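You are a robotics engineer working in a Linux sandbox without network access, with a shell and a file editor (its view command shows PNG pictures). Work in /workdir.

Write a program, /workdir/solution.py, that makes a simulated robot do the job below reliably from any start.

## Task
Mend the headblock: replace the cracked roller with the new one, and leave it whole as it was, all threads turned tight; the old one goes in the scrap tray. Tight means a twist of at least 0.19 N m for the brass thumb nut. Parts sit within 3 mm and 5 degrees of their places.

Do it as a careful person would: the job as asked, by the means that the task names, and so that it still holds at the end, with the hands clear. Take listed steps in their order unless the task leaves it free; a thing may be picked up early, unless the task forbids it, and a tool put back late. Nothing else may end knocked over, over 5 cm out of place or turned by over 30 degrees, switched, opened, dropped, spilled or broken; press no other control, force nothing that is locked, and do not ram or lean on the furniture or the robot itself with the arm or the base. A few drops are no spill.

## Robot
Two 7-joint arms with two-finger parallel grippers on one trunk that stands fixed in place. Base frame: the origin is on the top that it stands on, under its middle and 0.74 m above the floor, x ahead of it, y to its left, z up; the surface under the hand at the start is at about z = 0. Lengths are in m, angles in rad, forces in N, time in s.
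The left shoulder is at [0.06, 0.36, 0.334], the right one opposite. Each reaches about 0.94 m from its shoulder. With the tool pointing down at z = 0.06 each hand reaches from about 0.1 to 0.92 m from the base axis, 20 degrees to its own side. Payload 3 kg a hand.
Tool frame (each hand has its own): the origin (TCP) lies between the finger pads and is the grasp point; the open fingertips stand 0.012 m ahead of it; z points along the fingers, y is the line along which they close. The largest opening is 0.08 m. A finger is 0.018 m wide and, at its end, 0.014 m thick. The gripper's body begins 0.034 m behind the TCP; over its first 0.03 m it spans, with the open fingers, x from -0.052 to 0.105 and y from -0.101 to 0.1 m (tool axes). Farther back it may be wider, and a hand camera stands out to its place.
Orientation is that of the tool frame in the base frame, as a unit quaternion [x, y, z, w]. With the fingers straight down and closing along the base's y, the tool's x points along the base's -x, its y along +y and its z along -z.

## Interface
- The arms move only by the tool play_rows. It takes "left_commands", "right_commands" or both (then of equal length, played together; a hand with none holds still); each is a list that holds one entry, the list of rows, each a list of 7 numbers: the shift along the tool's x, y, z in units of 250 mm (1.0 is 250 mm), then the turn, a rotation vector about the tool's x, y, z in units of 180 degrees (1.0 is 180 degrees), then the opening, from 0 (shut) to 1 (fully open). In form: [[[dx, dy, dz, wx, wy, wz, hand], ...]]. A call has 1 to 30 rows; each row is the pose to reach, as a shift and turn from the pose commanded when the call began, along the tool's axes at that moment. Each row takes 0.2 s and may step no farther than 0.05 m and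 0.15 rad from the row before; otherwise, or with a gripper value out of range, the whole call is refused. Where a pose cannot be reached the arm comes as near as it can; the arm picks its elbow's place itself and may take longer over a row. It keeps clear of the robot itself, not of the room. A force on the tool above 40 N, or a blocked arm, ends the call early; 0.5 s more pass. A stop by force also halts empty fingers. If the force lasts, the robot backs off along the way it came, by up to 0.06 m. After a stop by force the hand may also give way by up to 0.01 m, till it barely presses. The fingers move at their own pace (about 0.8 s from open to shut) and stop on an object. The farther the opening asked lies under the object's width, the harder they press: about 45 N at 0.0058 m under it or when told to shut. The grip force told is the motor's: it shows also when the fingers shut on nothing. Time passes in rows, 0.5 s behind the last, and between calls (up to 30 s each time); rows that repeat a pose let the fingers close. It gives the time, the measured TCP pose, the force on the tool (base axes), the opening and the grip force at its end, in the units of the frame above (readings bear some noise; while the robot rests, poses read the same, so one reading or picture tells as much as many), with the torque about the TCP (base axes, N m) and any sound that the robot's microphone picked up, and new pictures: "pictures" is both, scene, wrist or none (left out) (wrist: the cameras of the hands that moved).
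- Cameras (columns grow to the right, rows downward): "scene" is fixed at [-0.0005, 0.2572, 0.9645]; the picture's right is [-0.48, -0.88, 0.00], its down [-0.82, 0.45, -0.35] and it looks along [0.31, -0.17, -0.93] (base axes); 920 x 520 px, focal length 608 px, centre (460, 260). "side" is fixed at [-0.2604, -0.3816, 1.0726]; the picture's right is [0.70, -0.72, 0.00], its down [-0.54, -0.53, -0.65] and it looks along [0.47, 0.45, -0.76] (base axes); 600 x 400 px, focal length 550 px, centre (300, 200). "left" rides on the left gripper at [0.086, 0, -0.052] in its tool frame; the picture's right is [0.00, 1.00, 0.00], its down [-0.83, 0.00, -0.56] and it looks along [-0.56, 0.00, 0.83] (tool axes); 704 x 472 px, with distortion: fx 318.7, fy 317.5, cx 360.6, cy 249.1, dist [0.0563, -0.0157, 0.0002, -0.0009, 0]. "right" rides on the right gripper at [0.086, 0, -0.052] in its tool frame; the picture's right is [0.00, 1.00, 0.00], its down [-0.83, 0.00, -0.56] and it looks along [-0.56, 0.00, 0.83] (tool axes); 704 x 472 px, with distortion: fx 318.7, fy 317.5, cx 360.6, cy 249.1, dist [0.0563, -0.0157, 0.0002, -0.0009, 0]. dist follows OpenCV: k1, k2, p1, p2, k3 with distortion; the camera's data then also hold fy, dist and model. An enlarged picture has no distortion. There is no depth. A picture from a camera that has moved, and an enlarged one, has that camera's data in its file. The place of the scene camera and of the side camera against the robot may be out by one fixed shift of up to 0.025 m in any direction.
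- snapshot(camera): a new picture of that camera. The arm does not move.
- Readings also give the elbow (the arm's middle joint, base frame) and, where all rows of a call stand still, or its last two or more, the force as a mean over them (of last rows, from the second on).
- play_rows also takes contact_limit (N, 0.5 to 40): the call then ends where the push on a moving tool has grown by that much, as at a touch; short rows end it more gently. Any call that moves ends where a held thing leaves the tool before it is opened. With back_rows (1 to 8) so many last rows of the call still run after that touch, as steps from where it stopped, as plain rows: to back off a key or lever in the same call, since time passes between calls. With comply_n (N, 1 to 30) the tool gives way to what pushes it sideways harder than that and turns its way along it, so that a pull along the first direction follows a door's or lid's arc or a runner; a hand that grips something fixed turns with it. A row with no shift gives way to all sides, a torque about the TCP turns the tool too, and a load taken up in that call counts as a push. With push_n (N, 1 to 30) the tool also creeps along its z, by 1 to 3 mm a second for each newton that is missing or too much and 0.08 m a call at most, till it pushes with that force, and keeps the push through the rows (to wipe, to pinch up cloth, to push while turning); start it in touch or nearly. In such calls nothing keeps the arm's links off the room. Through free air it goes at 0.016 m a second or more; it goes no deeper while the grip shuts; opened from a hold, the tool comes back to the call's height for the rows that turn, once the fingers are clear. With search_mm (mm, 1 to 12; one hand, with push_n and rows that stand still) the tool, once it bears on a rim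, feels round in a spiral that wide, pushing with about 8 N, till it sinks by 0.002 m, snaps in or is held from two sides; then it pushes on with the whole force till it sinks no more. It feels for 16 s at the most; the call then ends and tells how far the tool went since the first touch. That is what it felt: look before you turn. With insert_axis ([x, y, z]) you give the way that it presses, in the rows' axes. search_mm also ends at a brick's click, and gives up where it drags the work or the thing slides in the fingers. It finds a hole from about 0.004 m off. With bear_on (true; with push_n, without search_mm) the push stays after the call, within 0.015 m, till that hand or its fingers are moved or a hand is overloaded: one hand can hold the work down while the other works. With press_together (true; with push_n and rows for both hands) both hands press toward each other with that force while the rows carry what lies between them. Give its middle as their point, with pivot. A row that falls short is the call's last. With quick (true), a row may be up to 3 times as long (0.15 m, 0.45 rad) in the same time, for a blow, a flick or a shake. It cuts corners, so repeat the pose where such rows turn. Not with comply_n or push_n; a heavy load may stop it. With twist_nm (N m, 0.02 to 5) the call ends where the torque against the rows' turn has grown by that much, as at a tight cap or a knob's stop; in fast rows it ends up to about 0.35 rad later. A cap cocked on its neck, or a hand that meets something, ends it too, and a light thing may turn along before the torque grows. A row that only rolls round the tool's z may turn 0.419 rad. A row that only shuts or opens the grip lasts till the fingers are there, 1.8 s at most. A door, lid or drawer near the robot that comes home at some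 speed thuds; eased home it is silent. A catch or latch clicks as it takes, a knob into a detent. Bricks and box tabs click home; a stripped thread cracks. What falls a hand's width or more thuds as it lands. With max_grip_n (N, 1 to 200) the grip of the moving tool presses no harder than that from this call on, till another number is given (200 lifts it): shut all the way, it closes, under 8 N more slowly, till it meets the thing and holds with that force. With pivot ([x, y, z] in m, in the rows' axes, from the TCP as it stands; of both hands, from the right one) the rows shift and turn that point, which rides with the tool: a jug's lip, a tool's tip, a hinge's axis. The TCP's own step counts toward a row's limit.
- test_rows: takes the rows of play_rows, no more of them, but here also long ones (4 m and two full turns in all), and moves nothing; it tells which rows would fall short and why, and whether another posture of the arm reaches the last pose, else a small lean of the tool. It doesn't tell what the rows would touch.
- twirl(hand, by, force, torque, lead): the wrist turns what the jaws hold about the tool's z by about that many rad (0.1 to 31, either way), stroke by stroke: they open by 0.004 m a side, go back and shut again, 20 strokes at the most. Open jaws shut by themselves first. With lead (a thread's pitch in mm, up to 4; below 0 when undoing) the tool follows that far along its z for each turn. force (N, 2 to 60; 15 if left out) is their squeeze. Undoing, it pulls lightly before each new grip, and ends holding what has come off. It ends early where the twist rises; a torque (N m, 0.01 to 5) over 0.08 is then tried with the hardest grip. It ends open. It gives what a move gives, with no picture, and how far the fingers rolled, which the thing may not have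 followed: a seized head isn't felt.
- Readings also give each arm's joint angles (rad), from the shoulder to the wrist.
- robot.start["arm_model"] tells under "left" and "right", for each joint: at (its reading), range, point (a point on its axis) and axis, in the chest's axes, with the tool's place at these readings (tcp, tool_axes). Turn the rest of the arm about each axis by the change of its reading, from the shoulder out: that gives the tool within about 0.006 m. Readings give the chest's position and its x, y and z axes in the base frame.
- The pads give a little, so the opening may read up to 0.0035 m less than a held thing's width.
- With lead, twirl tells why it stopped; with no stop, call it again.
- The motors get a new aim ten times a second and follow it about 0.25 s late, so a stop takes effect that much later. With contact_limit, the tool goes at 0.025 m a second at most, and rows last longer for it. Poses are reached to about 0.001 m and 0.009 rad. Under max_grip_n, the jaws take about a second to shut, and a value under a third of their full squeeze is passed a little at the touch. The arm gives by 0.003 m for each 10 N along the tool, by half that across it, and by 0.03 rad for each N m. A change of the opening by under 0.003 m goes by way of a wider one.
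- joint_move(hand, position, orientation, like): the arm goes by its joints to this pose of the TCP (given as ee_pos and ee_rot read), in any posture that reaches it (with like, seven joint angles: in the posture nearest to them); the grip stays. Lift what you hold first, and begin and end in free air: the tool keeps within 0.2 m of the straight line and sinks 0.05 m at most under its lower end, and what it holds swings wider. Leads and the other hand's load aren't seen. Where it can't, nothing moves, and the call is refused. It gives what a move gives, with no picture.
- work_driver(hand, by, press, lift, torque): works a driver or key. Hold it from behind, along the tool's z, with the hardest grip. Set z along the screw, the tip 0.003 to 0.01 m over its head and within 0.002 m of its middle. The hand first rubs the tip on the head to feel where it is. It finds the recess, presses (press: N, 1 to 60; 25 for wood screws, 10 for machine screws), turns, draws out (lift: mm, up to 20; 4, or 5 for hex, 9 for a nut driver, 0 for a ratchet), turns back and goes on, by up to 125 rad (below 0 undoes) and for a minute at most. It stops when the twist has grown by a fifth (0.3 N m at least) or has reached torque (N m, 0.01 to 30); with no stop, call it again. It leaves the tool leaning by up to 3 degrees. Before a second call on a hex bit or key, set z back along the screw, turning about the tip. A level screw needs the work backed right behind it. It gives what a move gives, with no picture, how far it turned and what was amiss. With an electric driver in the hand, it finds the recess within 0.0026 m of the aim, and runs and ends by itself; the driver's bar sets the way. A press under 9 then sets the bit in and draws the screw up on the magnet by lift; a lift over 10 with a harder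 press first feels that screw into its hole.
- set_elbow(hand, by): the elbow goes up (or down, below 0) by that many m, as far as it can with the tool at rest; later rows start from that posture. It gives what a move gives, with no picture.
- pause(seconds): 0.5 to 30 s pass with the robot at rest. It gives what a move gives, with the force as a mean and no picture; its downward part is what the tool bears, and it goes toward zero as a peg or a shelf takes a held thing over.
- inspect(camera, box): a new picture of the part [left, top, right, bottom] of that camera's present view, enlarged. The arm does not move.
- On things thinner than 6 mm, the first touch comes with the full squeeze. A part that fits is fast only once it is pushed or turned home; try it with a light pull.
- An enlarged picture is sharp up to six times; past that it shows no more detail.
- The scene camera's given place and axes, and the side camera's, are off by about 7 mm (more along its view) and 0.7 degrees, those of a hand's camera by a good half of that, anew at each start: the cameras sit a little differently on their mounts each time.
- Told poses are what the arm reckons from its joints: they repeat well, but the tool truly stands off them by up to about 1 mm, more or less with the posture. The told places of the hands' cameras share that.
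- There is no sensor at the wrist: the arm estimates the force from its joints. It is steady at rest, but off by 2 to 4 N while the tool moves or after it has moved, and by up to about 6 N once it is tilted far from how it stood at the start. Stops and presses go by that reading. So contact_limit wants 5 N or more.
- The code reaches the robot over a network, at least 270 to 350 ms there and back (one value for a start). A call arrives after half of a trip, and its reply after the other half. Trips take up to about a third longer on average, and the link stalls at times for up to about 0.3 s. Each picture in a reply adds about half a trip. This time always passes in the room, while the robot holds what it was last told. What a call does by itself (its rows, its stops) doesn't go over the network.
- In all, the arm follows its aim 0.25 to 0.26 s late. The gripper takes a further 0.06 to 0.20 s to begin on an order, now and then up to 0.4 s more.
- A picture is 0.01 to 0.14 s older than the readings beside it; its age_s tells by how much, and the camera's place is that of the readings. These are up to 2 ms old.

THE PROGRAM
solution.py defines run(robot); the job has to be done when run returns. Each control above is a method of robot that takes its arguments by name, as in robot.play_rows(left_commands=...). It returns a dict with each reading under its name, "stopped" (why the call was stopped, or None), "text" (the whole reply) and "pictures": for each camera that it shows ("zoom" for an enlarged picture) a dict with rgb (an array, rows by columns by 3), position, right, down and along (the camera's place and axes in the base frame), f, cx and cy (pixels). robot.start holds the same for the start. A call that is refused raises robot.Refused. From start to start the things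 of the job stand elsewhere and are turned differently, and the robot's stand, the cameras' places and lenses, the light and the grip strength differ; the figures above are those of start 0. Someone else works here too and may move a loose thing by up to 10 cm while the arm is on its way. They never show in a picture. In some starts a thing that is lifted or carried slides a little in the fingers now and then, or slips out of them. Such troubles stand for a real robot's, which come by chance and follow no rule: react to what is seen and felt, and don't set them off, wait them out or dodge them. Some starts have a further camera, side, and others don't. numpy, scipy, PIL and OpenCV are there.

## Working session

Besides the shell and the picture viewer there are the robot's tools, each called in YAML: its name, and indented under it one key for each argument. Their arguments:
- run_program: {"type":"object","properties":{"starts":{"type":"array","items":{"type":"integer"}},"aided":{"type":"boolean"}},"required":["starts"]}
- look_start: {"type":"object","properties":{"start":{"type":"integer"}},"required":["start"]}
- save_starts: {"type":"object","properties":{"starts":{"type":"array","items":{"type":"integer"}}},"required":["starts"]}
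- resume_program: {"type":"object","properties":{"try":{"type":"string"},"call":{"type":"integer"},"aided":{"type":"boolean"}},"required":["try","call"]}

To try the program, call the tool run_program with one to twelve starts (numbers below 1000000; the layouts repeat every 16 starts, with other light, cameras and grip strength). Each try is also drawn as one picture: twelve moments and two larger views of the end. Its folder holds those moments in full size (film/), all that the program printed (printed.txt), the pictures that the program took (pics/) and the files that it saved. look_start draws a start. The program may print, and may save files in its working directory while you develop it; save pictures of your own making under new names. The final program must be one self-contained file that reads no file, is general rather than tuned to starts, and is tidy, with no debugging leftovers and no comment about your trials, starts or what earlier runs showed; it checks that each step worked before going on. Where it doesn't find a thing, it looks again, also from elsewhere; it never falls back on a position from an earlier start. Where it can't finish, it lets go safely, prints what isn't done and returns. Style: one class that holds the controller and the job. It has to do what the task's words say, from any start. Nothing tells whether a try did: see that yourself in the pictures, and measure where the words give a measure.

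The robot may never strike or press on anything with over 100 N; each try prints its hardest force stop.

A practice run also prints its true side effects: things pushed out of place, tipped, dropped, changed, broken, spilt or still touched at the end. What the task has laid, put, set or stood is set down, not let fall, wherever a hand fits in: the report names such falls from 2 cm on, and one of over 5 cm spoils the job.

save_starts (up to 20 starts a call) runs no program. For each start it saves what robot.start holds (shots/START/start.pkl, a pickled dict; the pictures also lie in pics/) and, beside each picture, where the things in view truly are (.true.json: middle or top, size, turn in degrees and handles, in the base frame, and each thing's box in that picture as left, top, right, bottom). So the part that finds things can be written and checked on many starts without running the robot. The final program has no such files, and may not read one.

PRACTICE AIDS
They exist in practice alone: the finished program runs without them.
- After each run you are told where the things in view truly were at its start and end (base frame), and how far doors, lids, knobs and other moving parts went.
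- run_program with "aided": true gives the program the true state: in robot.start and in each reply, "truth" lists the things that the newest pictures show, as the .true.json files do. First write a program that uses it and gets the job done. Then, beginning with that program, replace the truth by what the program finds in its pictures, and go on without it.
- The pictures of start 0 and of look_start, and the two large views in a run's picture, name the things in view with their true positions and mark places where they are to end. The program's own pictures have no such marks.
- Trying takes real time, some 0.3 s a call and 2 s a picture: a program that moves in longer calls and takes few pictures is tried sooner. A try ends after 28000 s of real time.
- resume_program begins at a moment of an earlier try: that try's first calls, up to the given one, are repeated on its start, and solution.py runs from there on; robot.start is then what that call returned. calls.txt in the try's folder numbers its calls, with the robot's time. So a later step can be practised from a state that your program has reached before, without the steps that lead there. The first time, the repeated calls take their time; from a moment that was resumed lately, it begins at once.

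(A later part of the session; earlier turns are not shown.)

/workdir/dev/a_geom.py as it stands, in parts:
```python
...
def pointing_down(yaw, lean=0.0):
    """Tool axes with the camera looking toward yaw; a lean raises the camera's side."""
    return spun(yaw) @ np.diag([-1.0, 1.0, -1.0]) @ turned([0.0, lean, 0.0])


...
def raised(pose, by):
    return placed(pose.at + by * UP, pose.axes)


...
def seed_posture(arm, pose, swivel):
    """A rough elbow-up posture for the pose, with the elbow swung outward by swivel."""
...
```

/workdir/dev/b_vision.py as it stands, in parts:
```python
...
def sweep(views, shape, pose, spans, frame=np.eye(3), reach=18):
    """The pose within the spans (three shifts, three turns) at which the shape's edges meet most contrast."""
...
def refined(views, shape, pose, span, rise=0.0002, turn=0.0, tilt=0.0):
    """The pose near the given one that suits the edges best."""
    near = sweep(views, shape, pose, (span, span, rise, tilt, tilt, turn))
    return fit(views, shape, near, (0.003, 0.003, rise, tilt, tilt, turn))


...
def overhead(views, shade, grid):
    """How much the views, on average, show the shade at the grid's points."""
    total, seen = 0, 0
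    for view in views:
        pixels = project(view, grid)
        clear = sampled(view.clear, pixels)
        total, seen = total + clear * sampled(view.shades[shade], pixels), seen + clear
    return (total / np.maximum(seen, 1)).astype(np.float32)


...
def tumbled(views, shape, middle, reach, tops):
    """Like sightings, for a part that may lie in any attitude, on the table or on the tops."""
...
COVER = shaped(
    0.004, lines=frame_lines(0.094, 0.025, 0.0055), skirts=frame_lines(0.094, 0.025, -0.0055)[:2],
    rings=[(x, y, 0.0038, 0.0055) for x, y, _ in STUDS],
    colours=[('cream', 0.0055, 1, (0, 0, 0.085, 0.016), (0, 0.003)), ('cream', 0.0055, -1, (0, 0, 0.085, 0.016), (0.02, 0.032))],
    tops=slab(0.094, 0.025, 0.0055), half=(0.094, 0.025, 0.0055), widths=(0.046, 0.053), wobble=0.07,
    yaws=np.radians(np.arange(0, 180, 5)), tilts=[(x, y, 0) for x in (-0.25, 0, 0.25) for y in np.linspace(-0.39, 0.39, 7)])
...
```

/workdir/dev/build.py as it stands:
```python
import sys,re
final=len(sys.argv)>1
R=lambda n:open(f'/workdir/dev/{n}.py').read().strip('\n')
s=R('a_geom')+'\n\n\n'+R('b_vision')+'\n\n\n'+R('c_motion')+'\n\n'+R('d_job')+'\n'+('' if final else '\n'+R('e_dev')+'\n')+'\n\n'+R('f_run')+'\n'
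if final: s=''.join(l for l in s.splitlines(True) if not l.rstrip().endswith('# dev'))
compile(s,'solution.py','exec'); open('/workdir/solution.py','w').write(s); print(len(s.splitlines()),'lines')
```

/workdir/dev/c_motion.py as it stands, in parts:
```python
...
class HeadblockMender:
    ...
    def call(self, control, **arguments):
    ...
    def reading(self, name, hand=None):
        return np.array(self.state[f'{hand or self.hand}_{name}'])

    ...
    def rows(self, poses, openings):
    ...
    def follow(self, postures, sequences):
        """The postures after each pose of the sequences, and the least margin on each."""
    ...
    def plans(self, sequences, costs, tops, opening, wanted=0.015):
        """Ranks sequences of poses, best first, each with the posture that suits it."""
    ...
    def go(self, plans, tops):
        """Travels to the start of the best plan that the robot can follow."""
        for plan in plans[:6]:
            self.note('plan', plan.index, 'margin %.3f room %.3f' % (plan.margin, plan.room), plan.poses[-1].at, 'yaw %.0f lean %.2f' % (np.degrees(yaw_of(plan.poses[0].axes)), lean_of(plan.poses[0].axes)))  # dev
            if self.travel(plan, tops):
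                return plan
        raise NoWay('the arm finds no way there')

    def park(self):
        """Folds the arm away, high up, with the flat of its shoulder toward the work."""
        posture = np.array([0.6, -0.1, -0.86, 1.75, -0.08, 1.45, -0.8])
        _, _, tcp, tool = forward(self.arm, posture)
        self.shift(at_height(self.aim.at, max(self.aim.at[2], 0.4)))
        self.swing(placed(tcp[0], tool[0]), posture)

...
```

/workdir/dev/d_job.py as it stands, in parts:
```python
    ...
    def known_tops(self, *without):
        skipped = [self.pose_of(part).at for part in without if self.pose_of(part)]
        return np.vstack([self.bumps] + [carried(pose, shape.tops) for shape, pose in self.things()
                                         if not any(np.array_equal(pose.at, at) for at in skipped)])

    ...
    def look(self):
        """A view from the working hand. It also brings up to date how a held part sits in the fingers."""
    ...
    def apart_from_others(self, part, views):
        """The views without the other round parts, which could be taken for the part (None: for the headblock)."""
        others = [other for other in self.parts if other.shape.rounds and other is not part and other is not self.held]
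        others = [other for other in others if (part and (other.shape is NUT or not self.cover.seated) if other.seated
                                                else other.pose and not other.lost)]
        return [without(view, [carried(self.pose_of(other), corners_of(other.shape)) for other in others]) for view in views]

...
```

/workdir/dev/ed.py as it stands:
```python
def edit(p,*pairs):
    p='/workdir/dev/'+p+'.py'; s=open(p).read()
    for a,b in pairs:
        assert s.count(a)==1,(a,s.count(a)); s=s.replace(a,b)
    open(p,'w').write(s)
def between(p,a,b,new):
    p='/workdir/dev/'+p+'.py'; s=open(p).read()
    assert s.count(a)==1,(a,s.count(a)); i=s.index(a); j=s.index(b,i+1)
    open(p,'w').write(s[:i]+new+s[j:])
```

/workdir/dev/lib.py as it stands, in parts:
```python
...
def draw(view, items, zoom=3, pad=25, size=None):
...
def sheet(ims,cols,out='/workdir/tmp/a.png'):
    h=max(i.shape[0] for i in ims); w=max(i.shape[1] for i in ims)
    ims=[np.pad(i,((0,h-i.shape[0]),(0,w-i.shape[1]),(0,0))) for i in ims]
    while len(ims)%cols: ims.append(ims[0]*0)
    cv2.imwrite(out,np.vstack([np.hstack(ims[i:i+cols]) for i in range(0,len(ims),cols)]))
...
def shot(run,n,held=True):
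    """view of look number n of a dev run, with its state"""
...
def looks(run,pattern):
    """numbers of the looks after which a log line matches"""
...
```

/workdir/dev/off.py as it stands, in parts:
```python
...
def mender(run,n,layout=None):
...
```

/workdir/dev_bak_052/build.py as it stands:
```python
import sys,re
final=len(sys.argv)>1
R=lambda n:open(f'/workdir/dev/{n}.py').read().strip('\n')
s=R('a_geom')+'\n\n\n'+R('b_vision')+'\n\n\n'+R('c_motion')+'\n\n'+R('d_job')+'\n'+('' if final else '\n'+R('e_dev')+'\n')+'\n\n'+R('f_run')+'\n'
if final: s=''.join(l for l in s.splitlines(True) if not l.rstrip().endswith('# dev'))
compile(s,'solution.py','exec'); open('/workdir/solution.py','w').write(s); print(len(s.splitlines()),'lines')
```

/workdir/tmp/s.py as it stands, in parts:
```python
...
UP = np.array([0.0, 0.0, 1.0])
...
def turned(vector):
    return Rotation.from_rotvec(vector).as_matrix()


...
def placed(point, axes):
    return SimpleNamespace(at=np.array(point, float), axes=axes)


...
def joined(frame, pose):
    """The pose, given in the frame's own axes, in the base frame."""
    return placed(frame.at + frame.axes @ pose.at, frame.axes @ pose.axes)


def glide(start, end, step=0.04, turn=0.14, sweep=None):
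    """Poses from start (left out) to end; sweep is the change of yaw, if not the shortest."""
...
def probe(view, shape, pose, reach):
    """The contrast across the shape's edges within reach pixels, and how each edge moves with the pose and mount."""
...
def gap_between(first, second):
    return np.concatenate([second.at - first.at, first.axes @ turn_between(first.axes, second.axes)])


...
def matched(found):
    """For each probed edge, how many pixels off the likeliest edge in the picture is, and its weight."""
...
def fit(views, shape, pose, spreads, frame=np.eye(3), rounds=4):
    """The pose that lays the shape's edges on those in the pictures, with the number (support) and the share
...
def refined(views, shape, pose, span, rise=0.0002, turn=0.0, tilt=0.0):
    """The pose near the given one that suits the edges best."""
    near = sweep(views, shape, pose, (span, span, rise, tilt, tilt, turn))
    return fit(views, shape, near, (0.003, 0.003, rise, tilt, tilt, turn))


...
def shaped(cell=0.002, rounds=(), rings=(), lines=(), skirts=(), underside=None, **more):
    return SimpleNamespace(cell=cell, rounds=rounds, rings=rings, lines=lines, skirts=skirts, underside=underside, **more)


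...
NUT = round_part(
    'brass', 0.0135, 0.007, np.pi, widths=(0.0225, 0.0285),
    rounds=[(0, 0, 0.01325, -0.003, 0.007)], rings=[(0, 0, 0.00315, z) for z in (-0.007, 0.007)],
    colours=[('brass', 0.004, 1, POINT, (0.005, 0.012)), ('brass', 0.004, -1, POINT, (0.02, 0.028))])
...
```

```bash
cd /workdir && cat > tmp/v1.py <<'E'
exec(open('dev/off.py').read())
import copy
run='054_start252'
m=mender(run,30); views=[shot(run,n) for n in (28,29,30)]
part=m.nuts[1]
pose=placed([0.145,0.0117,0.013],turned(np.cross(UP,[-0.4976,-0.8673,0.0135])*np.pi/2))
N2=copy.copy(NUT); N2.underside=shaped(rounds=NUT.rounds+[(0,0,0.0062,-0.007,-0.003)],rings=NUT.rings)
for sh in (NUT,N2):
    p=pose
    for k in range(4):
        p=refined(views,sh,p,0.002,0.002,0,0.08); print(k,p.at,p.axes[:,2],round(p.quality,2),[round(fit([v],sh,p,np.zeros(6),rounds=1).quality,2) for v in views])
    for v in views:
        b=refined([v],sh,p,0.002,0.001,0,0.08); print('  single',b.at,b.axes[:,2],round(b.quality,2))
    if sh is N2: sheet([draw(v,[(sh,p)],pad=15,size=400) for v in views],3)
for v in views:
    f=probe(v,N2,p,4); o,fm=matched(f); print(np.percentile(fm,[10,30,50,70,90]),np.mean(abs(o)<1),np.mean(abs(o)<1.5))
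E
python3 tmp/v1.py
```

```text
0 [0.1448 0.0114 0.0116] [-0.4979 -0.8668 -0.027 ] 0.35 [np.float64(0.3), np.float64(0.46), np.float64(0.27)]
1 [0.1448 0.0115 0.0111] [-0.4969 -0.8673 -0.03  ] 0.36 [np.float64(0.29), np.float64(0.52), np.float64(0.26)]
2 [0.1448 0.0115 0.0102] [-0.4962 -0.8679 -0.0222] 0.36 [np.float64(0.31), np.float64(0.47), np.float64(0.27)]
3 [0.1448 0.0114 0.0115] [-0.497  -0.8676 -0.0141] 0.37 [np.float64(0.32), np.float64(0.48), np.float64(0.31)]
  single [0.1452 0.0118 0.0123] [-0.4967 -0.8679  0.002 ] 0.31
  single [0.1449 0.0124 0.0123] [-0.4955 -0.8672 -0.0501] 0.53
  single [0.1451 0.0101 0.0121] [-0.4962 -0.8666  0.0528] 0.56
0 [0.1447 0.0114 0.0111] [-0.4984 -0.8664 -0.0312] 0.38 [np.float64(0.24), np.float64(0.51), np.float64(0.31)]
1 [0.1436 0.0112 0.0103] [-0.4992 -0.8664  0.0106] 0.37 [np.float64(0.24), np.float64(0.48), np.float64(0.36)]
2 [0.1447 0.0115 0.011 ] [-0.4988 -0.8662 -0.0318] 0.36 [np.float64(0.27), np.float64(0.53), np.float64(0.27)]
3 [0.1436 0.0113 0.0104] [-0.4999 -0.866   0.0107] 0.37 [np.float64(0.24), np.float64(0.47), np.float64(0.35)]
  single [0.145  0.0115 0.0102] [-0.4994 -0.8658 -0.0319] 0.29
  single [0.1439 0.0116 0.0108] [-0.4996 -0.8659 -0.0244] 0.49
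  single [0.1406 0.0125 0.0095] [-0.4991 -0.8643  0.0616] 0.57
[0.     0.1156 0.561  0.6721 0.7829] 0.2641509433962264 0.37735849056603776
[0.2675 0.5967 0.6911 0.7595 0.8471] 0.4925373134328358 0.7089552238805971
[0.     0.3359 0.6554 0.7142 0.7835] 0.3798449612403101 0.4883720930232558
```

```bash
cd /workdir && grep -n "def seen_empty" -A22 dev/b_vision.py; grep -n "^LEAFLET" -B6 -A8 dev/b_vision.py; grep -n "def corners_of" -A4 dev/*.py | head; cat > tmp/e.py <<'E'
import sys; sys.path.insert(0,'dev')
from ed import *
edit('b_vision',
('''    """The pose near the given one that suits the edges best."""
''','''    """The pose near the given one that suits the edges best. What may be tilted may also be turned."""
    turn = turn or tilt
'''),
("    total, seen = 0, 0\n","    total = seen = np.zeros(grid.shape[:2])\n"))
E
python3 tmp/e.py; python3 dev/build.py; cat > tmp/v1.py <<'E'
exec(open('dev/off.py').read())
run='054_start252'
m=mender(run,30); views=[shot(run,n) for n in (28,29,30)]
part=m.nuts[1]
found=tumbled(m.apart_from_others(part,views),NUT,part.pose.at,0.15,m.known_tops(part))
print([(f.at,round(f.quality,2),round(f.colour,2),f.axes[:,2]) for f in found])
print(tumbled([],NUT,part.pose.at,0.15,m.known_tops(part)))
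def in_fingers2(view, shape, tool, grip, steps):
    spreads, spans = (0.0006, 0.0003, 0.003, 0.002, 0.04, 0.008), (0.001, 0, 0.003, 0, 0.6 * shape.wobble, 0)
    best = fit([view], shape, joined(tool, grip), spreads, tool.axes); out=[]
    for tip in np.arange(-steps, steps + 1) * shape.wobble:
        q=[]
        for slide in (0, 0.005, 0.01, -0.005):
            guess = joined(tool, placed(grip.at + (0, 0, slide), turned([0, tip, 0]) @ grip.axes))
            found = fit([view], shape, sweep([view], shape, guess, spans, tool.axes), spreads, tool.axes)
            q.append((found.quality,found.support))
        out.append('%.2f:%.2f/%d'%(tip,*max(q)))
    print('q0 %.2f/%d'%(best.quality,best.support),*out)
for run,n in (('054_start249',63),('054_start249',73),('054_start249',74)):
    v=shot(run,n); t=time.time(); in_fingers2(v,COVER,v.tool,v.st.grip,12); print(time.time()-t)
E
python3 tmp/v1.py; grep -h "grip cover" runs/04[289]*/log.txt runs/05[24]*/log.txt -H | awk '{gsub(/\[/,"[ ");gsub(/\]/," ]"); if ($5<0.55 || $11>3 || $11<-3) print}' | cut -c1-150
```

```text
488:def seen_empty(view, leaflet):
489-    """The points of ROOM through which the view shows bare table. The leaflet's paper can look like it."""
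490-    view = without(view, [carried(leaflet, LEAFLET.tops)] if leaflet else [])
491-    pixels = project(view, ROOM.reshape(len(ROOM), -1, 3))
492-    return (sampled(view.shades['table'] * view.clear, pixels) > 0.5).reshape(ROOM.shape[:3])
430-             ('table', 0.016, 0.3, (0, -0.035, 0.06, 0.008), (0, 0.002)), ('cream', 0.016, -1, (0, 0, 0.09, 0.045), (0, 0.002))],
431-    tops=np.vstack([slab(0.1, 0.055, 0.016), slab(0.03, 0.012, 0.04, -0.033, 0.004), disc(0.003, 0.046, 0.036, 0.0095),
432-                    disc(0.003, 0.049, *SPINDLE[:2]), disc(0.005, 0.038, 0.08, -0.036), disc(0.005, 0.038, -0.07, -0.036)]
433-                   + [disc(radius, z, x, y) for x, y, _ in STUDS for radius, z in ((0.007, 0.054), (0.003, 0.07))]),
434-    half=(0.1, 0.055))
435-SCRAP_TRAY, SPARES_TRAY = tray_shape('red', 0.064, 0.054, 0.028), tray_shape('green', 0.069, 0.0535, 0.012)
436:LEAFLET = shaped(
437-    0.005, lines=[((-0.21, -0.0965, 0.002), (0.21, -0.0965, 0.002))]
438-    + [((x, -0.0965, 0.002), (x, 0.0, 0.133)) for x in (-0.21, 0.21)],
439-    colours=[('pale', 0.015, 0.8, (0, -0.085, 0.2, 0.006), (0, 0.003)), ('pale', 0.0, -1.2, (0, -0.118, 0.2, 0.008), (0, 0.003))]
440-    + [('pale', 0.12, weight, (x, -0.009, 0.006, 0.02), (0, 0.003))
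441-       for x, weight in ((-0.235, -0.5), (-0.198, 0.3), (0.198, 0.3), (0.235, -0.5))],
442-    tops=np.array([(x, y, min(0.16 + 1.373 * y, 0.28)) for x, y, _ in slab(0.225, 0.112, 0)]), half=(0.21, 0.0965))
443-
444-
dev/b_vision.py:451:def corners_of(shape):
dev/b_vision.py-452-    return np.array([(x, y, z) for x in (-1, 1) for y in (-1, 1) for z in (-1, 1)]) * shape.half
dev/b_vision.py-453-
dev/b_vision.py-454-
dev/b_vision.py-455-def bearing_of(pose):
1870 lines
[(array([0.1449, 0.0117, 0.0123]), np.float64(0.79), np.float32(0.88), array([-0.3966, -0.9178, -0.0185])), (array([0.2559, 0.1366, 0.0098]), np.float64(0.45), np.float32(0.32), array([-0.8136, -0.15  , -0.5617])), (array([0.2443, 0.1683, 0.0114]), np.float64(0.32), np.float32(0.25), array([0.8158, 0.1441, 0.5601])), (array([0.2355, 0.1324, 0.0405]), np.float64(0.35), np.float32(0.21), array([-0.8202, -0.137 , -0.5555])), (array([0.2272, 0.1654, 0.0317]), np.float64(0.31), np.float32(0.22), array([0.7975, 0.1349, 0.588 ]))]
[]
q0 0.75/161 -0.84:0.05/9 -0.77:0.05/10 -0.70:0.04/8 -0.63:0.04/9 -0.56:0.04/9 -0.49:0.05/12 -0.42:0.08/17 -0.35:0.06/10 -0.28:0.14/29 -0.21:0.37/61 -0.14:0.46/90 -0.07:0.75/160 0.00:0.75/160 0.07:0.62/135 0.14:0.15/45 0.21:0.08/19 0.28:0.05/16 0.35:0.07/29 0.42:0.08/39 0.49:0.09/41 0.56:0.11/17 0.63:0.17/60 0.70:0.08/32 0.77:0.04/27 0.84:0.01/4
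1.4575142860412598
q0 0.02/5 -0.84:0.00/0 -0.77:0.00/0 -0.70:0.00/0 -0.63:0.12/28 -0.56:0.17/35 -0.49:0.13/27 -0.42:0.11/24 -0.35:0.14/33 -0.28:0.10/23 -0.21:0.05/12 -0.14:0.05/11 -0.07:0.05/12 0.00:0.08/23 0.07:0.09/27 0.14:0.10/34 0.21:0.20/83 0.28:0.20/67 0.35:0.26/126 0.42:0.19/93 0.49:0.32/123 0.56:0.44/70 0.63:0.23/99 0.70:0.22/96 0.77:0.04/15 0.84:0.03/10
1.4036452770233154
q0 0.00/0 -0.84:0.00/0 -0.77:0.00/0 -0.70:0.00/0 -0.63:0.00/0 -0.56:0.16/33 -0.49:0.15/32 -0.42:0.21/44 -0.35:0.13/30 -0.28:0.11/26 -0.21:0.00/0 -0.14:0.01/1 -0.07:0.01/4 0.00:0.02/5 0.07:0.07/22 0.14:0.07/23 0.21:0.13/58 0.28:0.10/34 0.35:0.32/151 0.42:0.23/110 0.49:0.21/79 0.56:0.39/88 0.63:0.14/49 0.70:0.07/47 0.77:0.05/26 0.84:0.02/5
1.4773643016815186
runs/042_start210/log.txt:486.3 grip cover q 0.54 [ -0.9025  0.0147 -0.3255 -0.0132  0.559   0.056  ] w 0.0497 
runs/042_start211/log.txt:382.4 grip cover q 0.46 [  0.154  -0.1215  0.1717  0.0039  0.5494  0.2425 ] w 0.0496 
runs/042_start213/log.txt:525.2 grip cover q 0.44 [  0.0139 -0.3968  0.1467  0.0057 -0.5718  0.2029 ] w 0.0495 
runs/042_start213/log.txt:533.1 grip cover q 0.46 [  0.4179 -0.0511 -1.4022  0.0059  3.9091 -0.072  ] w 0.0495 
runs/048_start228/log.txt:503.9 grip cover q 0.75 [  0.3762  0.0002 -3.3263  0.2085 29.2632 -0.5427 ] w 0.0497 
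runs/048_start228/log.txt:511.6 grip cover q 0.60 [   0.2105  -0.2072   4.9592  -0.0078 -28.5998  -0.0355 ] w 0.0497 
runs/048_start228/log.txt:557.6 grip cover q 0.47 [ -0.7662 -0.5306  0.669   0.0122 -0.7387  0.4411 ] w 0.0497 
runs/049_start233/log.txt:607.7 grip cover q 0.41 [  0.2478  0.2647  1.1165 -0.0048 -1.1748 -0.221  ] w 0.0495 
runs/049_start234/log.txt:544.4 grip cover q 0.78 [ -0.5149  0.2139 -0.4132 -0.005   4.1664 -0.0067 ] w 0.0497 
runs/049_start236/log.txt:489.9 grip cover q 0.51 [  0.3351  0.6219  0.328   0.0017  0.4402 -0.4886 ] w 0.0497 
runs/049_start243/log.txt:524.3 grip cover q 0.53 [  0.1827 -0.0511  1.8986 -0.0077  0.2216 -0.1662 ] w 0.0499 
runs/049_start246/log.txt:450.0 grip cover q 0.48 [ -0.4524 -0.2307  1.9327  0.0124 -1.6913  0.2601 ] w 0.0495 
runs/052_start238/log.txt:616.2 grip cover q 0.54 [  0.3287 -0.0972  2.0878  0.0054  0.9025 -0.2615 ] w 0.0497 
runs/052_start239/log.txt:589.7 grip cover q 0.45 [  0.1917  0.4685  0.1862 -0.0208 -0.1649 -0.0426 ] w 0.0495 
runs/052_start241/log.txt:592.3 grip cover q 0.47 [  0.2186 -0.0536  1.0882 -0.0026  0.676  -0.1662 ] w 0.0497 
runs/052_start247/log.txt:802.0 grip cover q 0.50 [ -0.2575 -0.0163  1.0669 -0.0017  0.7666 -0.1048 ] w 0.0496 
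runs/054_start249/log.txt:804.6 grip cover q 0.20 [ -0.2758  0.0329 -3.5078  0.014  14.9347 -0.1501 ] w 0.0499 
runs/054_start249/log.txt:812.0 grip cover q 0.10 [  0.7575 -0.0207  2.6803  0.0059 14.774  -0.0526 ] w 0.0498 
```

```bash
cd /workdir && grep -v sight runs/048_start228/log.txt | grep -B4 -A12 "29.2632" | cut -c1-170; cat > tmp/v1.py <<'E'
exec(open('dev/off.py').read())
ims=[]
n228=looks('048_start228','29.2632')[0]
for run,n in (('054_start249',73),('054_start249',74),('048_start228',n228)):
    v=shot(run,n); tool,grip=v.tool,v.st.grip; res=[]
    spreads, spans = (0.0006, 0.0003, 0.003, 0.002, 0.04, 0.008), (0.001, 0, 0.003, 0, 0.02, 0)
    for tip in np.arange(-0.1,0.7,0.03):
        for slide in (0,0.004,0.008,-0.004):
            guess = joined(tool, placed(grip.at + (0, 0, slide), turned([0, tip, 0]) @ grip.axes))
            f=fit([v], COVER, sweep([v], COVER, guess, spans, tool.axes), spreads, tool.axes); res.append(f)
    res.sort(key=lambda f:-f.support)
    for f in res[:3]: print(run,n,'q %.2f s %d'%(f.quality,f.support),np.kron(np.eye(2), tool.axes.T) @ gap_between(joined(tool, grip), f) * [1e3, 1e3, 1e3, 57, 57, 57])
    ims.append(draw(v,[(COVER,res[0])],pad=400,size=620))
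sheet(ims,2)
E
python3 tmp/v1.py
```

```text
497.0 lower gap -0.3 off [-0.1 -0. ] [0.3 2.7 1.7]
498.9 shut 38 0.0497 41.9 [0.4 1.1 2.5]
500.9 plan 0 margin 0.069 room 0.075 [ 0.2388 -0.0113  0.12  ] yaw -89 lean 0.00
503.9 look 42 [ 0.2394 -0.011   0.1202]
503.9 grip cover q 0.75 [ 0.3762  0.0002 -3.3263  0.2085 29.2632 -0.5427] w 0.0497 
503.9 block q 0.32 s 124 [ 0.3369 -0.0094 -0.    ] [-1.8958  0.8305 -0.0181] turn 0.69 
503.9 TROUBLE the seat of the cover does not show
508.2 plan 80 margin 0.107 room 0.016 [ 0.3395 -0.2291  0.0341] yaw -60 lean -0.30
511.6 look 43 [ 0.3396 -0.2297  0.0703]
511.6 grip cover q 0.60 [  0.2105  -0.2072   4.9592  -0.0078 -28.5998  -0.0355] w 0.0497 
518.0 stop stopped in row 11 (left hand): the force on the tool changed by as much as was asked; the commanded pose now lies on the row's line, as far along as the tool g
518.0 lower gap -1.5 off [ 0.1 -0.6] [0.  0.5 0. ]
521.8 STEP put the cover on
526.7 look 44 [ 0.2798 -0.0498  0.3591]
530.9 look 45 [0.3008 0.1492 0.4205]
534.0 look 46 [ 0.2997 -0.1204  0.4   ]
534.0 block q 0.50 s 381 [ 0.3368 -0.0079  0.0001] [-1.9384  2.3001  0.078 ] turn 0.21 
054_start249 73 q 0.30 s 142 [-0.1766 -0.1138  0.3191 -0.021  18.2392  0.1797]
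054_start249 73 q 0.28 s 135 [-0.2972 -0.0974  0.3606  0.0033 18.1571  0.0817]
054_start249 73 q 0.31 s 121 [-0.8803 -0.0191 -2.1083 -0.0453 29.9781  0.0859]
054_start249 74 q 0.37 s 178 [-0.0722 -0.1964  0.3544 -0.0301 18.2623  0.1924]
054_start249 74 q 0.30 s 145 [ 0.497   0.047  -0.957  -0.0385 19.0801  0.142 ]
054_start249 74 q 0.27 s 130 [ 1.2781  0.0205  2.2964 -0.0175 20.2235  0.1494]
048_start228 42 q 0.75 s 264 [ 0.6199  0.     -3.4646  0.2094 29.2627 -0.5452]
048_start228 42 q 0.40 s 141 [-0.4677 -0.01   -2.7528  0.1815 29.1834 -0.4639]
048_start228 42 q 0.77 s 126 [ 0.8382  0.0413 -3.9334  0.2044 29.5244 -0.5493]
```

View /workdir/tmp/a.png

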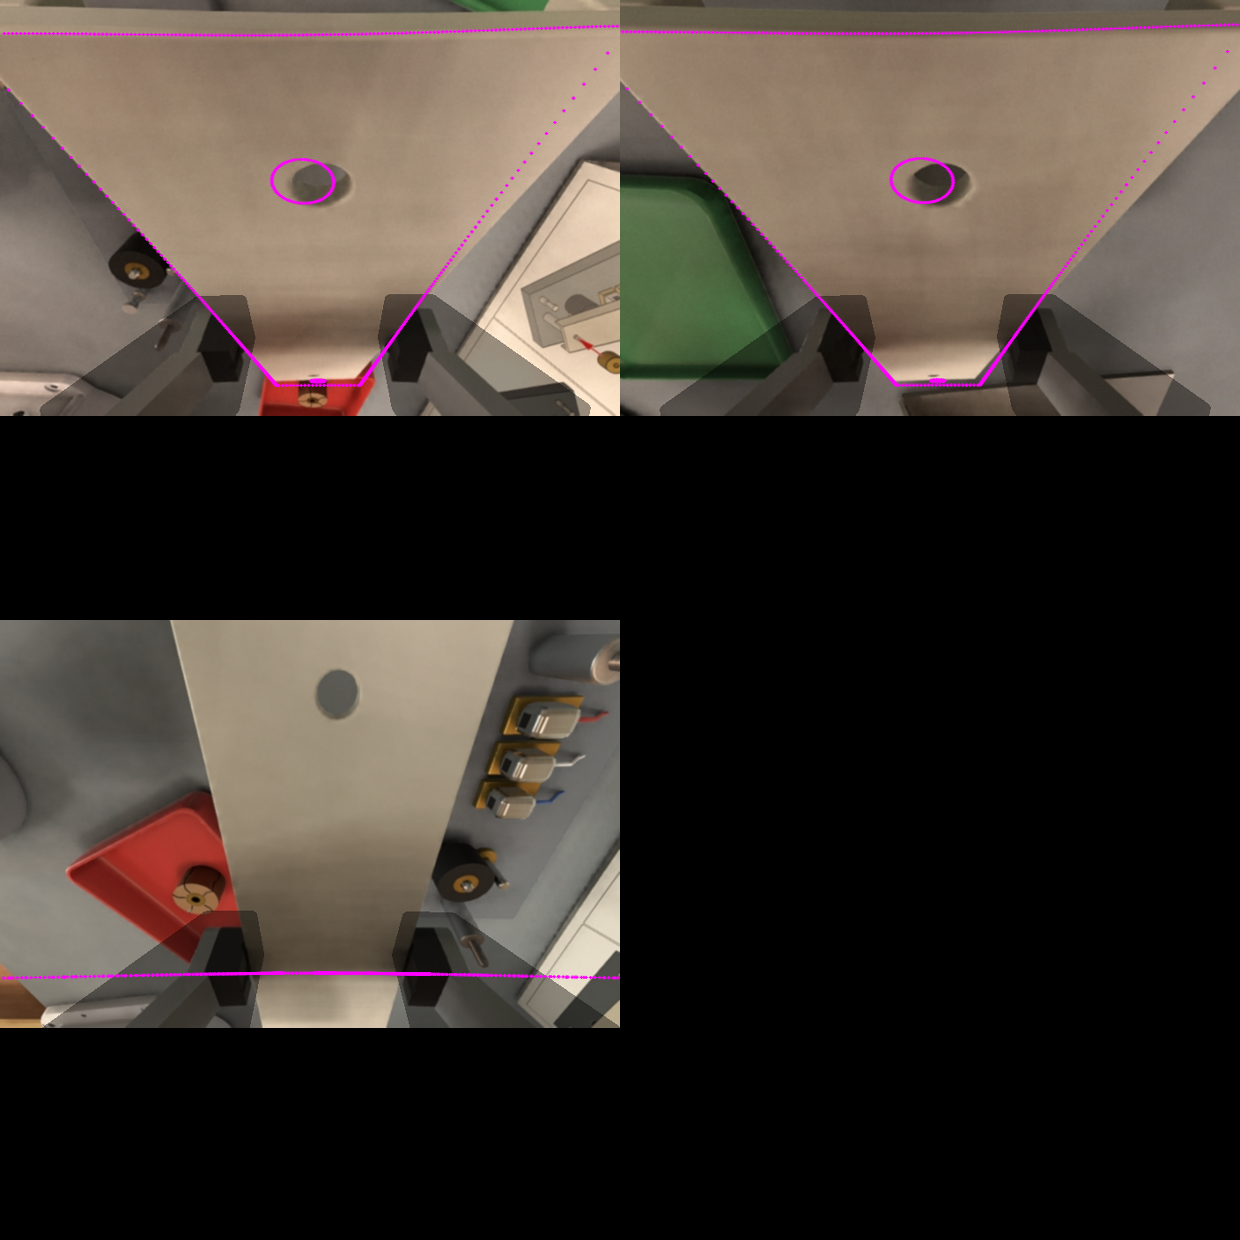

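```bash
cd /workdir && grep -v sight runs/054_start249/log.txt | sed -n '/STEP take off the cover/,/STEP look into/p' | grep -E "plan|HAND|refus" | cut -c1-200; grep -n "def posture_margin" -B32 -A22 dev/a_geom.py; cat > tmp/v1.py <<'E'
exec(open('dev/off.py').read())
m=mender('054_start249',63)
for hand in ('right','left'):
    mm=mender('054_start249',63 if hand=='right' else 68)
    for yaw in (-73,107):
        pose=placed([0.1634,0.0112,0.0607],pointing_down(np.radians(yaw)))
        sw=np.array([-0.8,-0.4,0,0.4,0.8,1.2])
        seq=[raised(pose,0.05),raised(pose,0.03),pose]
        v,mg=mm.follow(np.array([seed_posture(mm.arm,seq[0],s) for s in sw]),[seq]*len(sw))
        print(hand,mm.hand,yaw,mg,v[-1][mg.argmax()])
E
python3 tmp/v1.py
```

```text
516.5 plan 1 margin -0.010 room 0.009 [0.163  0.0107 0.061 ] yaw -73 lean 0.00
531.8 plan 75 margin 0.067 room 0.031 [0.4397 0.2504 0.0181] yaw -60 lean -0.00
139-    return postures, miss
140-
141-
142-def seed_posture(arm, pose, swivel):
143-    """A rough elbow-up posture for the pose, with the elbow swung outward by swivel."""
144-    reach = pose.at - arm.points[0]
145-    bearing = arm.side * np.arctan2(reach[1], reach[0])
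146-    middle = (arm.low[6] + arm.high[6]) / 2
147-    roll = middle + wrapped(bearing - arm.side * yaw_of(pose.axes) + 0.5 * swivel - middle)
148-    posture = [bearing - swivel, 0.4, swivel, 2.2, -0.8 * swivel, 0.6, roll]
149-    return np.clip(posture, arm.low + 0.1, arm.high - 0.1)
150-
151-
152-def arm_balls(arm, postures):
153-    """The arm as balls: 6 for its foot and shoulder, then the links, then 9 for the hand."""
154-    points, axes, tcp, tool = forward(arm, postures)
155-    shoulder, upper, elbow, wrist = points[:, 0], points[:, 2], points[:, 3], points[:, 5]
156-    forearm = axes[:, 4] * np.sign(np.sum(axes[:, 4] * (wrist - elbow), 1))[:, None]
157-    x, y, z = tool[..., 0], tool[..., 1], tool[..., 2]
158-    balls = [(shoulder - k * UP, r) for k, r in ((0.19, 0.065), (0.13, 0.065), (0.06, 0.07))]
159-    balls += [(shoulder + k * axes[:, 1], 0.065) for k in (-0.07, 0, 0.07)]
160-    balls += [(shoulder + k * (upper - shoulder), 0.065) for k in (0.25, 0.45, 0.65, 0.85)]
161-    balls += [(elbow + k * axes[:, 3], 0.06) for k in (-0.055, 0, 0.055)]
162-    balls += [(wrist - k * forearm, 0.058) for k in (0.33, 0.27, 0.21)]
163-    balls += [(wrist - k * forearm - 0.075 * axes[:, 5], 0.04) for k in (0.14, 0.07, 0)]
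164-    balls += [(wrist, 0.055)]
165-    balls += [(tcp - k * z, 0.05) for k in (0.245, 0.19, 0.135, 0.055)]
166-    balls += [(tcp - 0.058 * z + k * y, 0.025) for k in (-0.079, -0.05, 0.05, 0.079)]
167-    balls += [(tcp - 0.062 * z + 0.085 * x, 0.03)]
168-    return np.stack([centre for centre, _ in balls], 1), np.array([radius for _, radius in balls])
169-
170-
171:def posture_margin(arm, postures, other_balls):
172-    """How far the postures stay from the trunk, the arms' feet, the other arm, the own shoulder and the joints' ends."""
173-    postures = np.atleast_2d(postures)
174-    centres, radii = arm_balls(arm, postures)
175-    moving, sizes = centres[:, 6:], radii[6:]
176-    trunk = np.hypot(moving[..., 0], moving[..., 1]) - 0.03 - sizes
177-    bracket = np.maximum(np.abs(moving - [0.0, 0.0, 0.05]) - [0.075, 0.035, 0.06], 0)
178-    bracket = np.linalg.norm(bracket, axis=2) - sizes
179-    beside = np.minimum(apart(moving, arm.points[0]), apart(moving, other_balls[0][0, 0])) - 0.097
180-    feet = np.hypot(np.maximum(beside, 0), np.maximum(moving[..., 2] - 0.155, 0)) - sizes
181-    other = np.linalg.norm(moving[:, :, None] - other_balls[0][0], axis=3) - sizes[:, None] - other_balls[1]
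182-    own = np.linalg.norm(centres[:, -10:, None] - centres[:, None, :6], axis=3) - radii[-10:, None] - radii[:6]
183-    joints = 0.2 * np.minimum(postures - arm.low, arm.high - postures).min(1)
184-    return np.min([trunk.min(1), bracket.min(1), feet.min(1), other.min((1, 2)), own.min((1, 2)), joints], axis=0)
185-
186-
187-def hand_margin(pose, opening, tops, load=None):
188-    """How far the hand stays from the tops of things. Each box is (x, y, half x, half y, lowest z)."""
189-    local = (tops[apart(tops, pose.at) < 0.3] - pose.at) @ pose.axes
190-    if not len(local):
191-        return 0.1
192-    half = opening / 2
193-    boxes = [(0, 0, 0.052, 0.101, -0.034), (0.08, 0, 0.032, 0.03, -0.032),
right right -73 [-0.0095 -0.0771 -0.0682 -0.0638 -0.0095 -0.0095] [ 0.3904  0.3     0.7409  2.7018 -0.7614  0.2934 -3.1608]
right right 107 [-0.0095 -0.0095 -0.0095 -0.0095 -0.0095 -0.0095] [ 0.8097  0.2182  0.3963  2.7381 -0.397   0.2181 -0.2814]
left left -73 [-0.0253 -0.0095 -0.0095 -0.0093 -0.0095 -0.0095] [ 0.7713  0.1823  0.4097  2.8034 -0.4033  0.1853  0.298 ]
left left 107 [-0.0232 -0.0095 -0.0095 -0.0095 -0.0095 -0.0095] [ 0.3716  0.2509  0.7331  2.7696 -0.7446  0.2477 -2.5975]
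```

```bash
cd /workdir; cat > dev/x2.py <<'E'
def run(robot):
    np.set_printoptions(precision=3, suppress=True, linewidth=170)
    m = HeadblockMender(robot)
    m.record = lambda: None
    out = open('exp.txt', 'w')
    m.hand = 'left'; m.park(); m.hand = 'right'
    tops = np.zeros((1, 3))
    for yaw in (107, 90):
        pose = placed([0.2, 0.0, 0.2], pointing_down(np.radians(yaw)))
        m.go(m.plans([[pose]], [0], tops, 0.06), tops)
        for y in (0.0, 0.05):
          for z in (0.02, 0.061, 0.1):
            res = []
            for x in np.arange(0.19, 0.10, -0.006):
                goal = placed([x, y, z], pose.axes)
                path = glide(m.aim, placed([0.2, y, z], pose.axes)) + glide(placed([0.2, y, z], pose.axes), goal, 0.01)
                text = m.call('test_rows', right_commands=m.rows(path, [0.06] * len(path)))['text']
                if 'fall short' in text:
                    mg = m.follow(m.reading('joint angles'), [path])[1][0]
                    print(yaw, y, z, 'first refused x %.3f' % x, 'my margin %.4f' % mg, text[-200:], file=out)
                    break
    for k, (p, yaw) in enumerate((([0.2, 0, 0.16], 180), ([0.17, 0.1, 0.14], -135), ([0.17, -0.1, 0.14], 135))):
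        pose = placed(p, pointing_down(np.radians(yaw)))
        with suppress(Trouble):
            m.go(m.plans([[pose]], [0], tops, 0.08), tops)
            m.look()
E
dev/xp
```

```text
(no output)
```

run_program:
  starts: [114]
  aided: true

```text
start 114: the program ran to its end; ended at 71 s after 179 calls; force stops 0; side effects: none; picture: runs/055_start114/film.png
truly, at the start (base frame, m): headblock middle [0.366, 0.168, 0.035], turned -88.0 degrees; new roller middle [0.256, 0.208, 0.01], turned -175.0 degrees; head cover middle [0.366, 0.168, 0.053], turned -88.0 degrees; brass thumb nut middle [0.363, 0.246, 0.065], turned -88.0 degrees; brass thumb nut middle [0.369, 0.09, 0.065], turned -88.0 degrees; cracked roller middle [0.355, 0.131, 0.034], turned -88.0 degrees; scrap tray top [0.288, -0.103, 0.004], turned 72.0 degrees; green tile block middle [0.56, 0.46, 0.048], turned 89.0 degrees; headblock leaflet middle [0.538, 0.107, 0.133], turned -90.0 degrees; green tour shirt middle [0.343, 0.591, 0.032], its own corners (two of the hem, then the upper outer ends) [[0.264, 0.587, 0.001], [0.336, 0.595, 0.001], [0.392, 0.493, 0.001], [0.288, 0.668, 0.001]], the middle of its top edge [0.427, 0.569, 0.005], 20% lying open; green spares tray middle [0.296, 0.38, 0.006], turned -82.0 degrees; step five key middle [0.611, 0.789, 0.123], slid to -0.0 (shut 0.0, open 0.003); step six key middle [0.653, 0.789, 0.123], slid to -0.0 (shut 0.0, open 0.003); step seven key middle [0.695, 0.789, 0.123], slid to -0.0 (shut 0.0, open 0.003); step eight key middle [0.737, 0.789, 0.123], slid to -0.0 (shut 0.0, open 0.003)
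truly, at the end (base frame, m): headblock middle [0.366, 0.168, 0.035], turned -88.0 degrees; new roller middle [0.256, 0.208, 0.01], turned -175.0 degrees; head cover middle [0.366, 0.168, 0.053], turned -88.0 degrees; brass thumb nut middle [0.363, 0.246, 0.065], turned -88.0 degrees; brass thumb nut middle [0.369, 0.09, 0.065], turned -88.0 degrees; cracked roller middle [0.355, 0.131, 0.034], turned -88.0 degrees; scrap tray top [0.288, -0.103, 0.004], turned 72.0 degrees; scrap tray middle [0.288, -0.103, 0.014], turned 72.0 degrees; green spares tray middle [0.296, 0.38, 0.006], turned -82.0 degrees; headblock leaflet middle [0.538, 0.107, 0.133], turned -90.0 degrees; green tile block middle [0.56, 0.46, 0.048], turned 89.0 degrees; step five key middle [0.611, 0.789, 0.123], slid to -0.0 (shut 0.0, open 0.003)
truly, parts that move: step five key slides from 0 (shut) to 3 (open) mm: -0 at the start, -0 to -0 on the way, -0 at the end; step six key slides from 0 (shut) to 3 (open) mm: -0 at the start, -0 to -0 on the way, -0 at the end; step seven key slides from 0 (shut) to 3 (open) mm: -0 at the start, -0 to -0 on the way, -0 at the end; step eight key slides from 0 (shut) to 3 (open) mm: -0 at the start, -0 to -0 on the way, -0 at the end
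```

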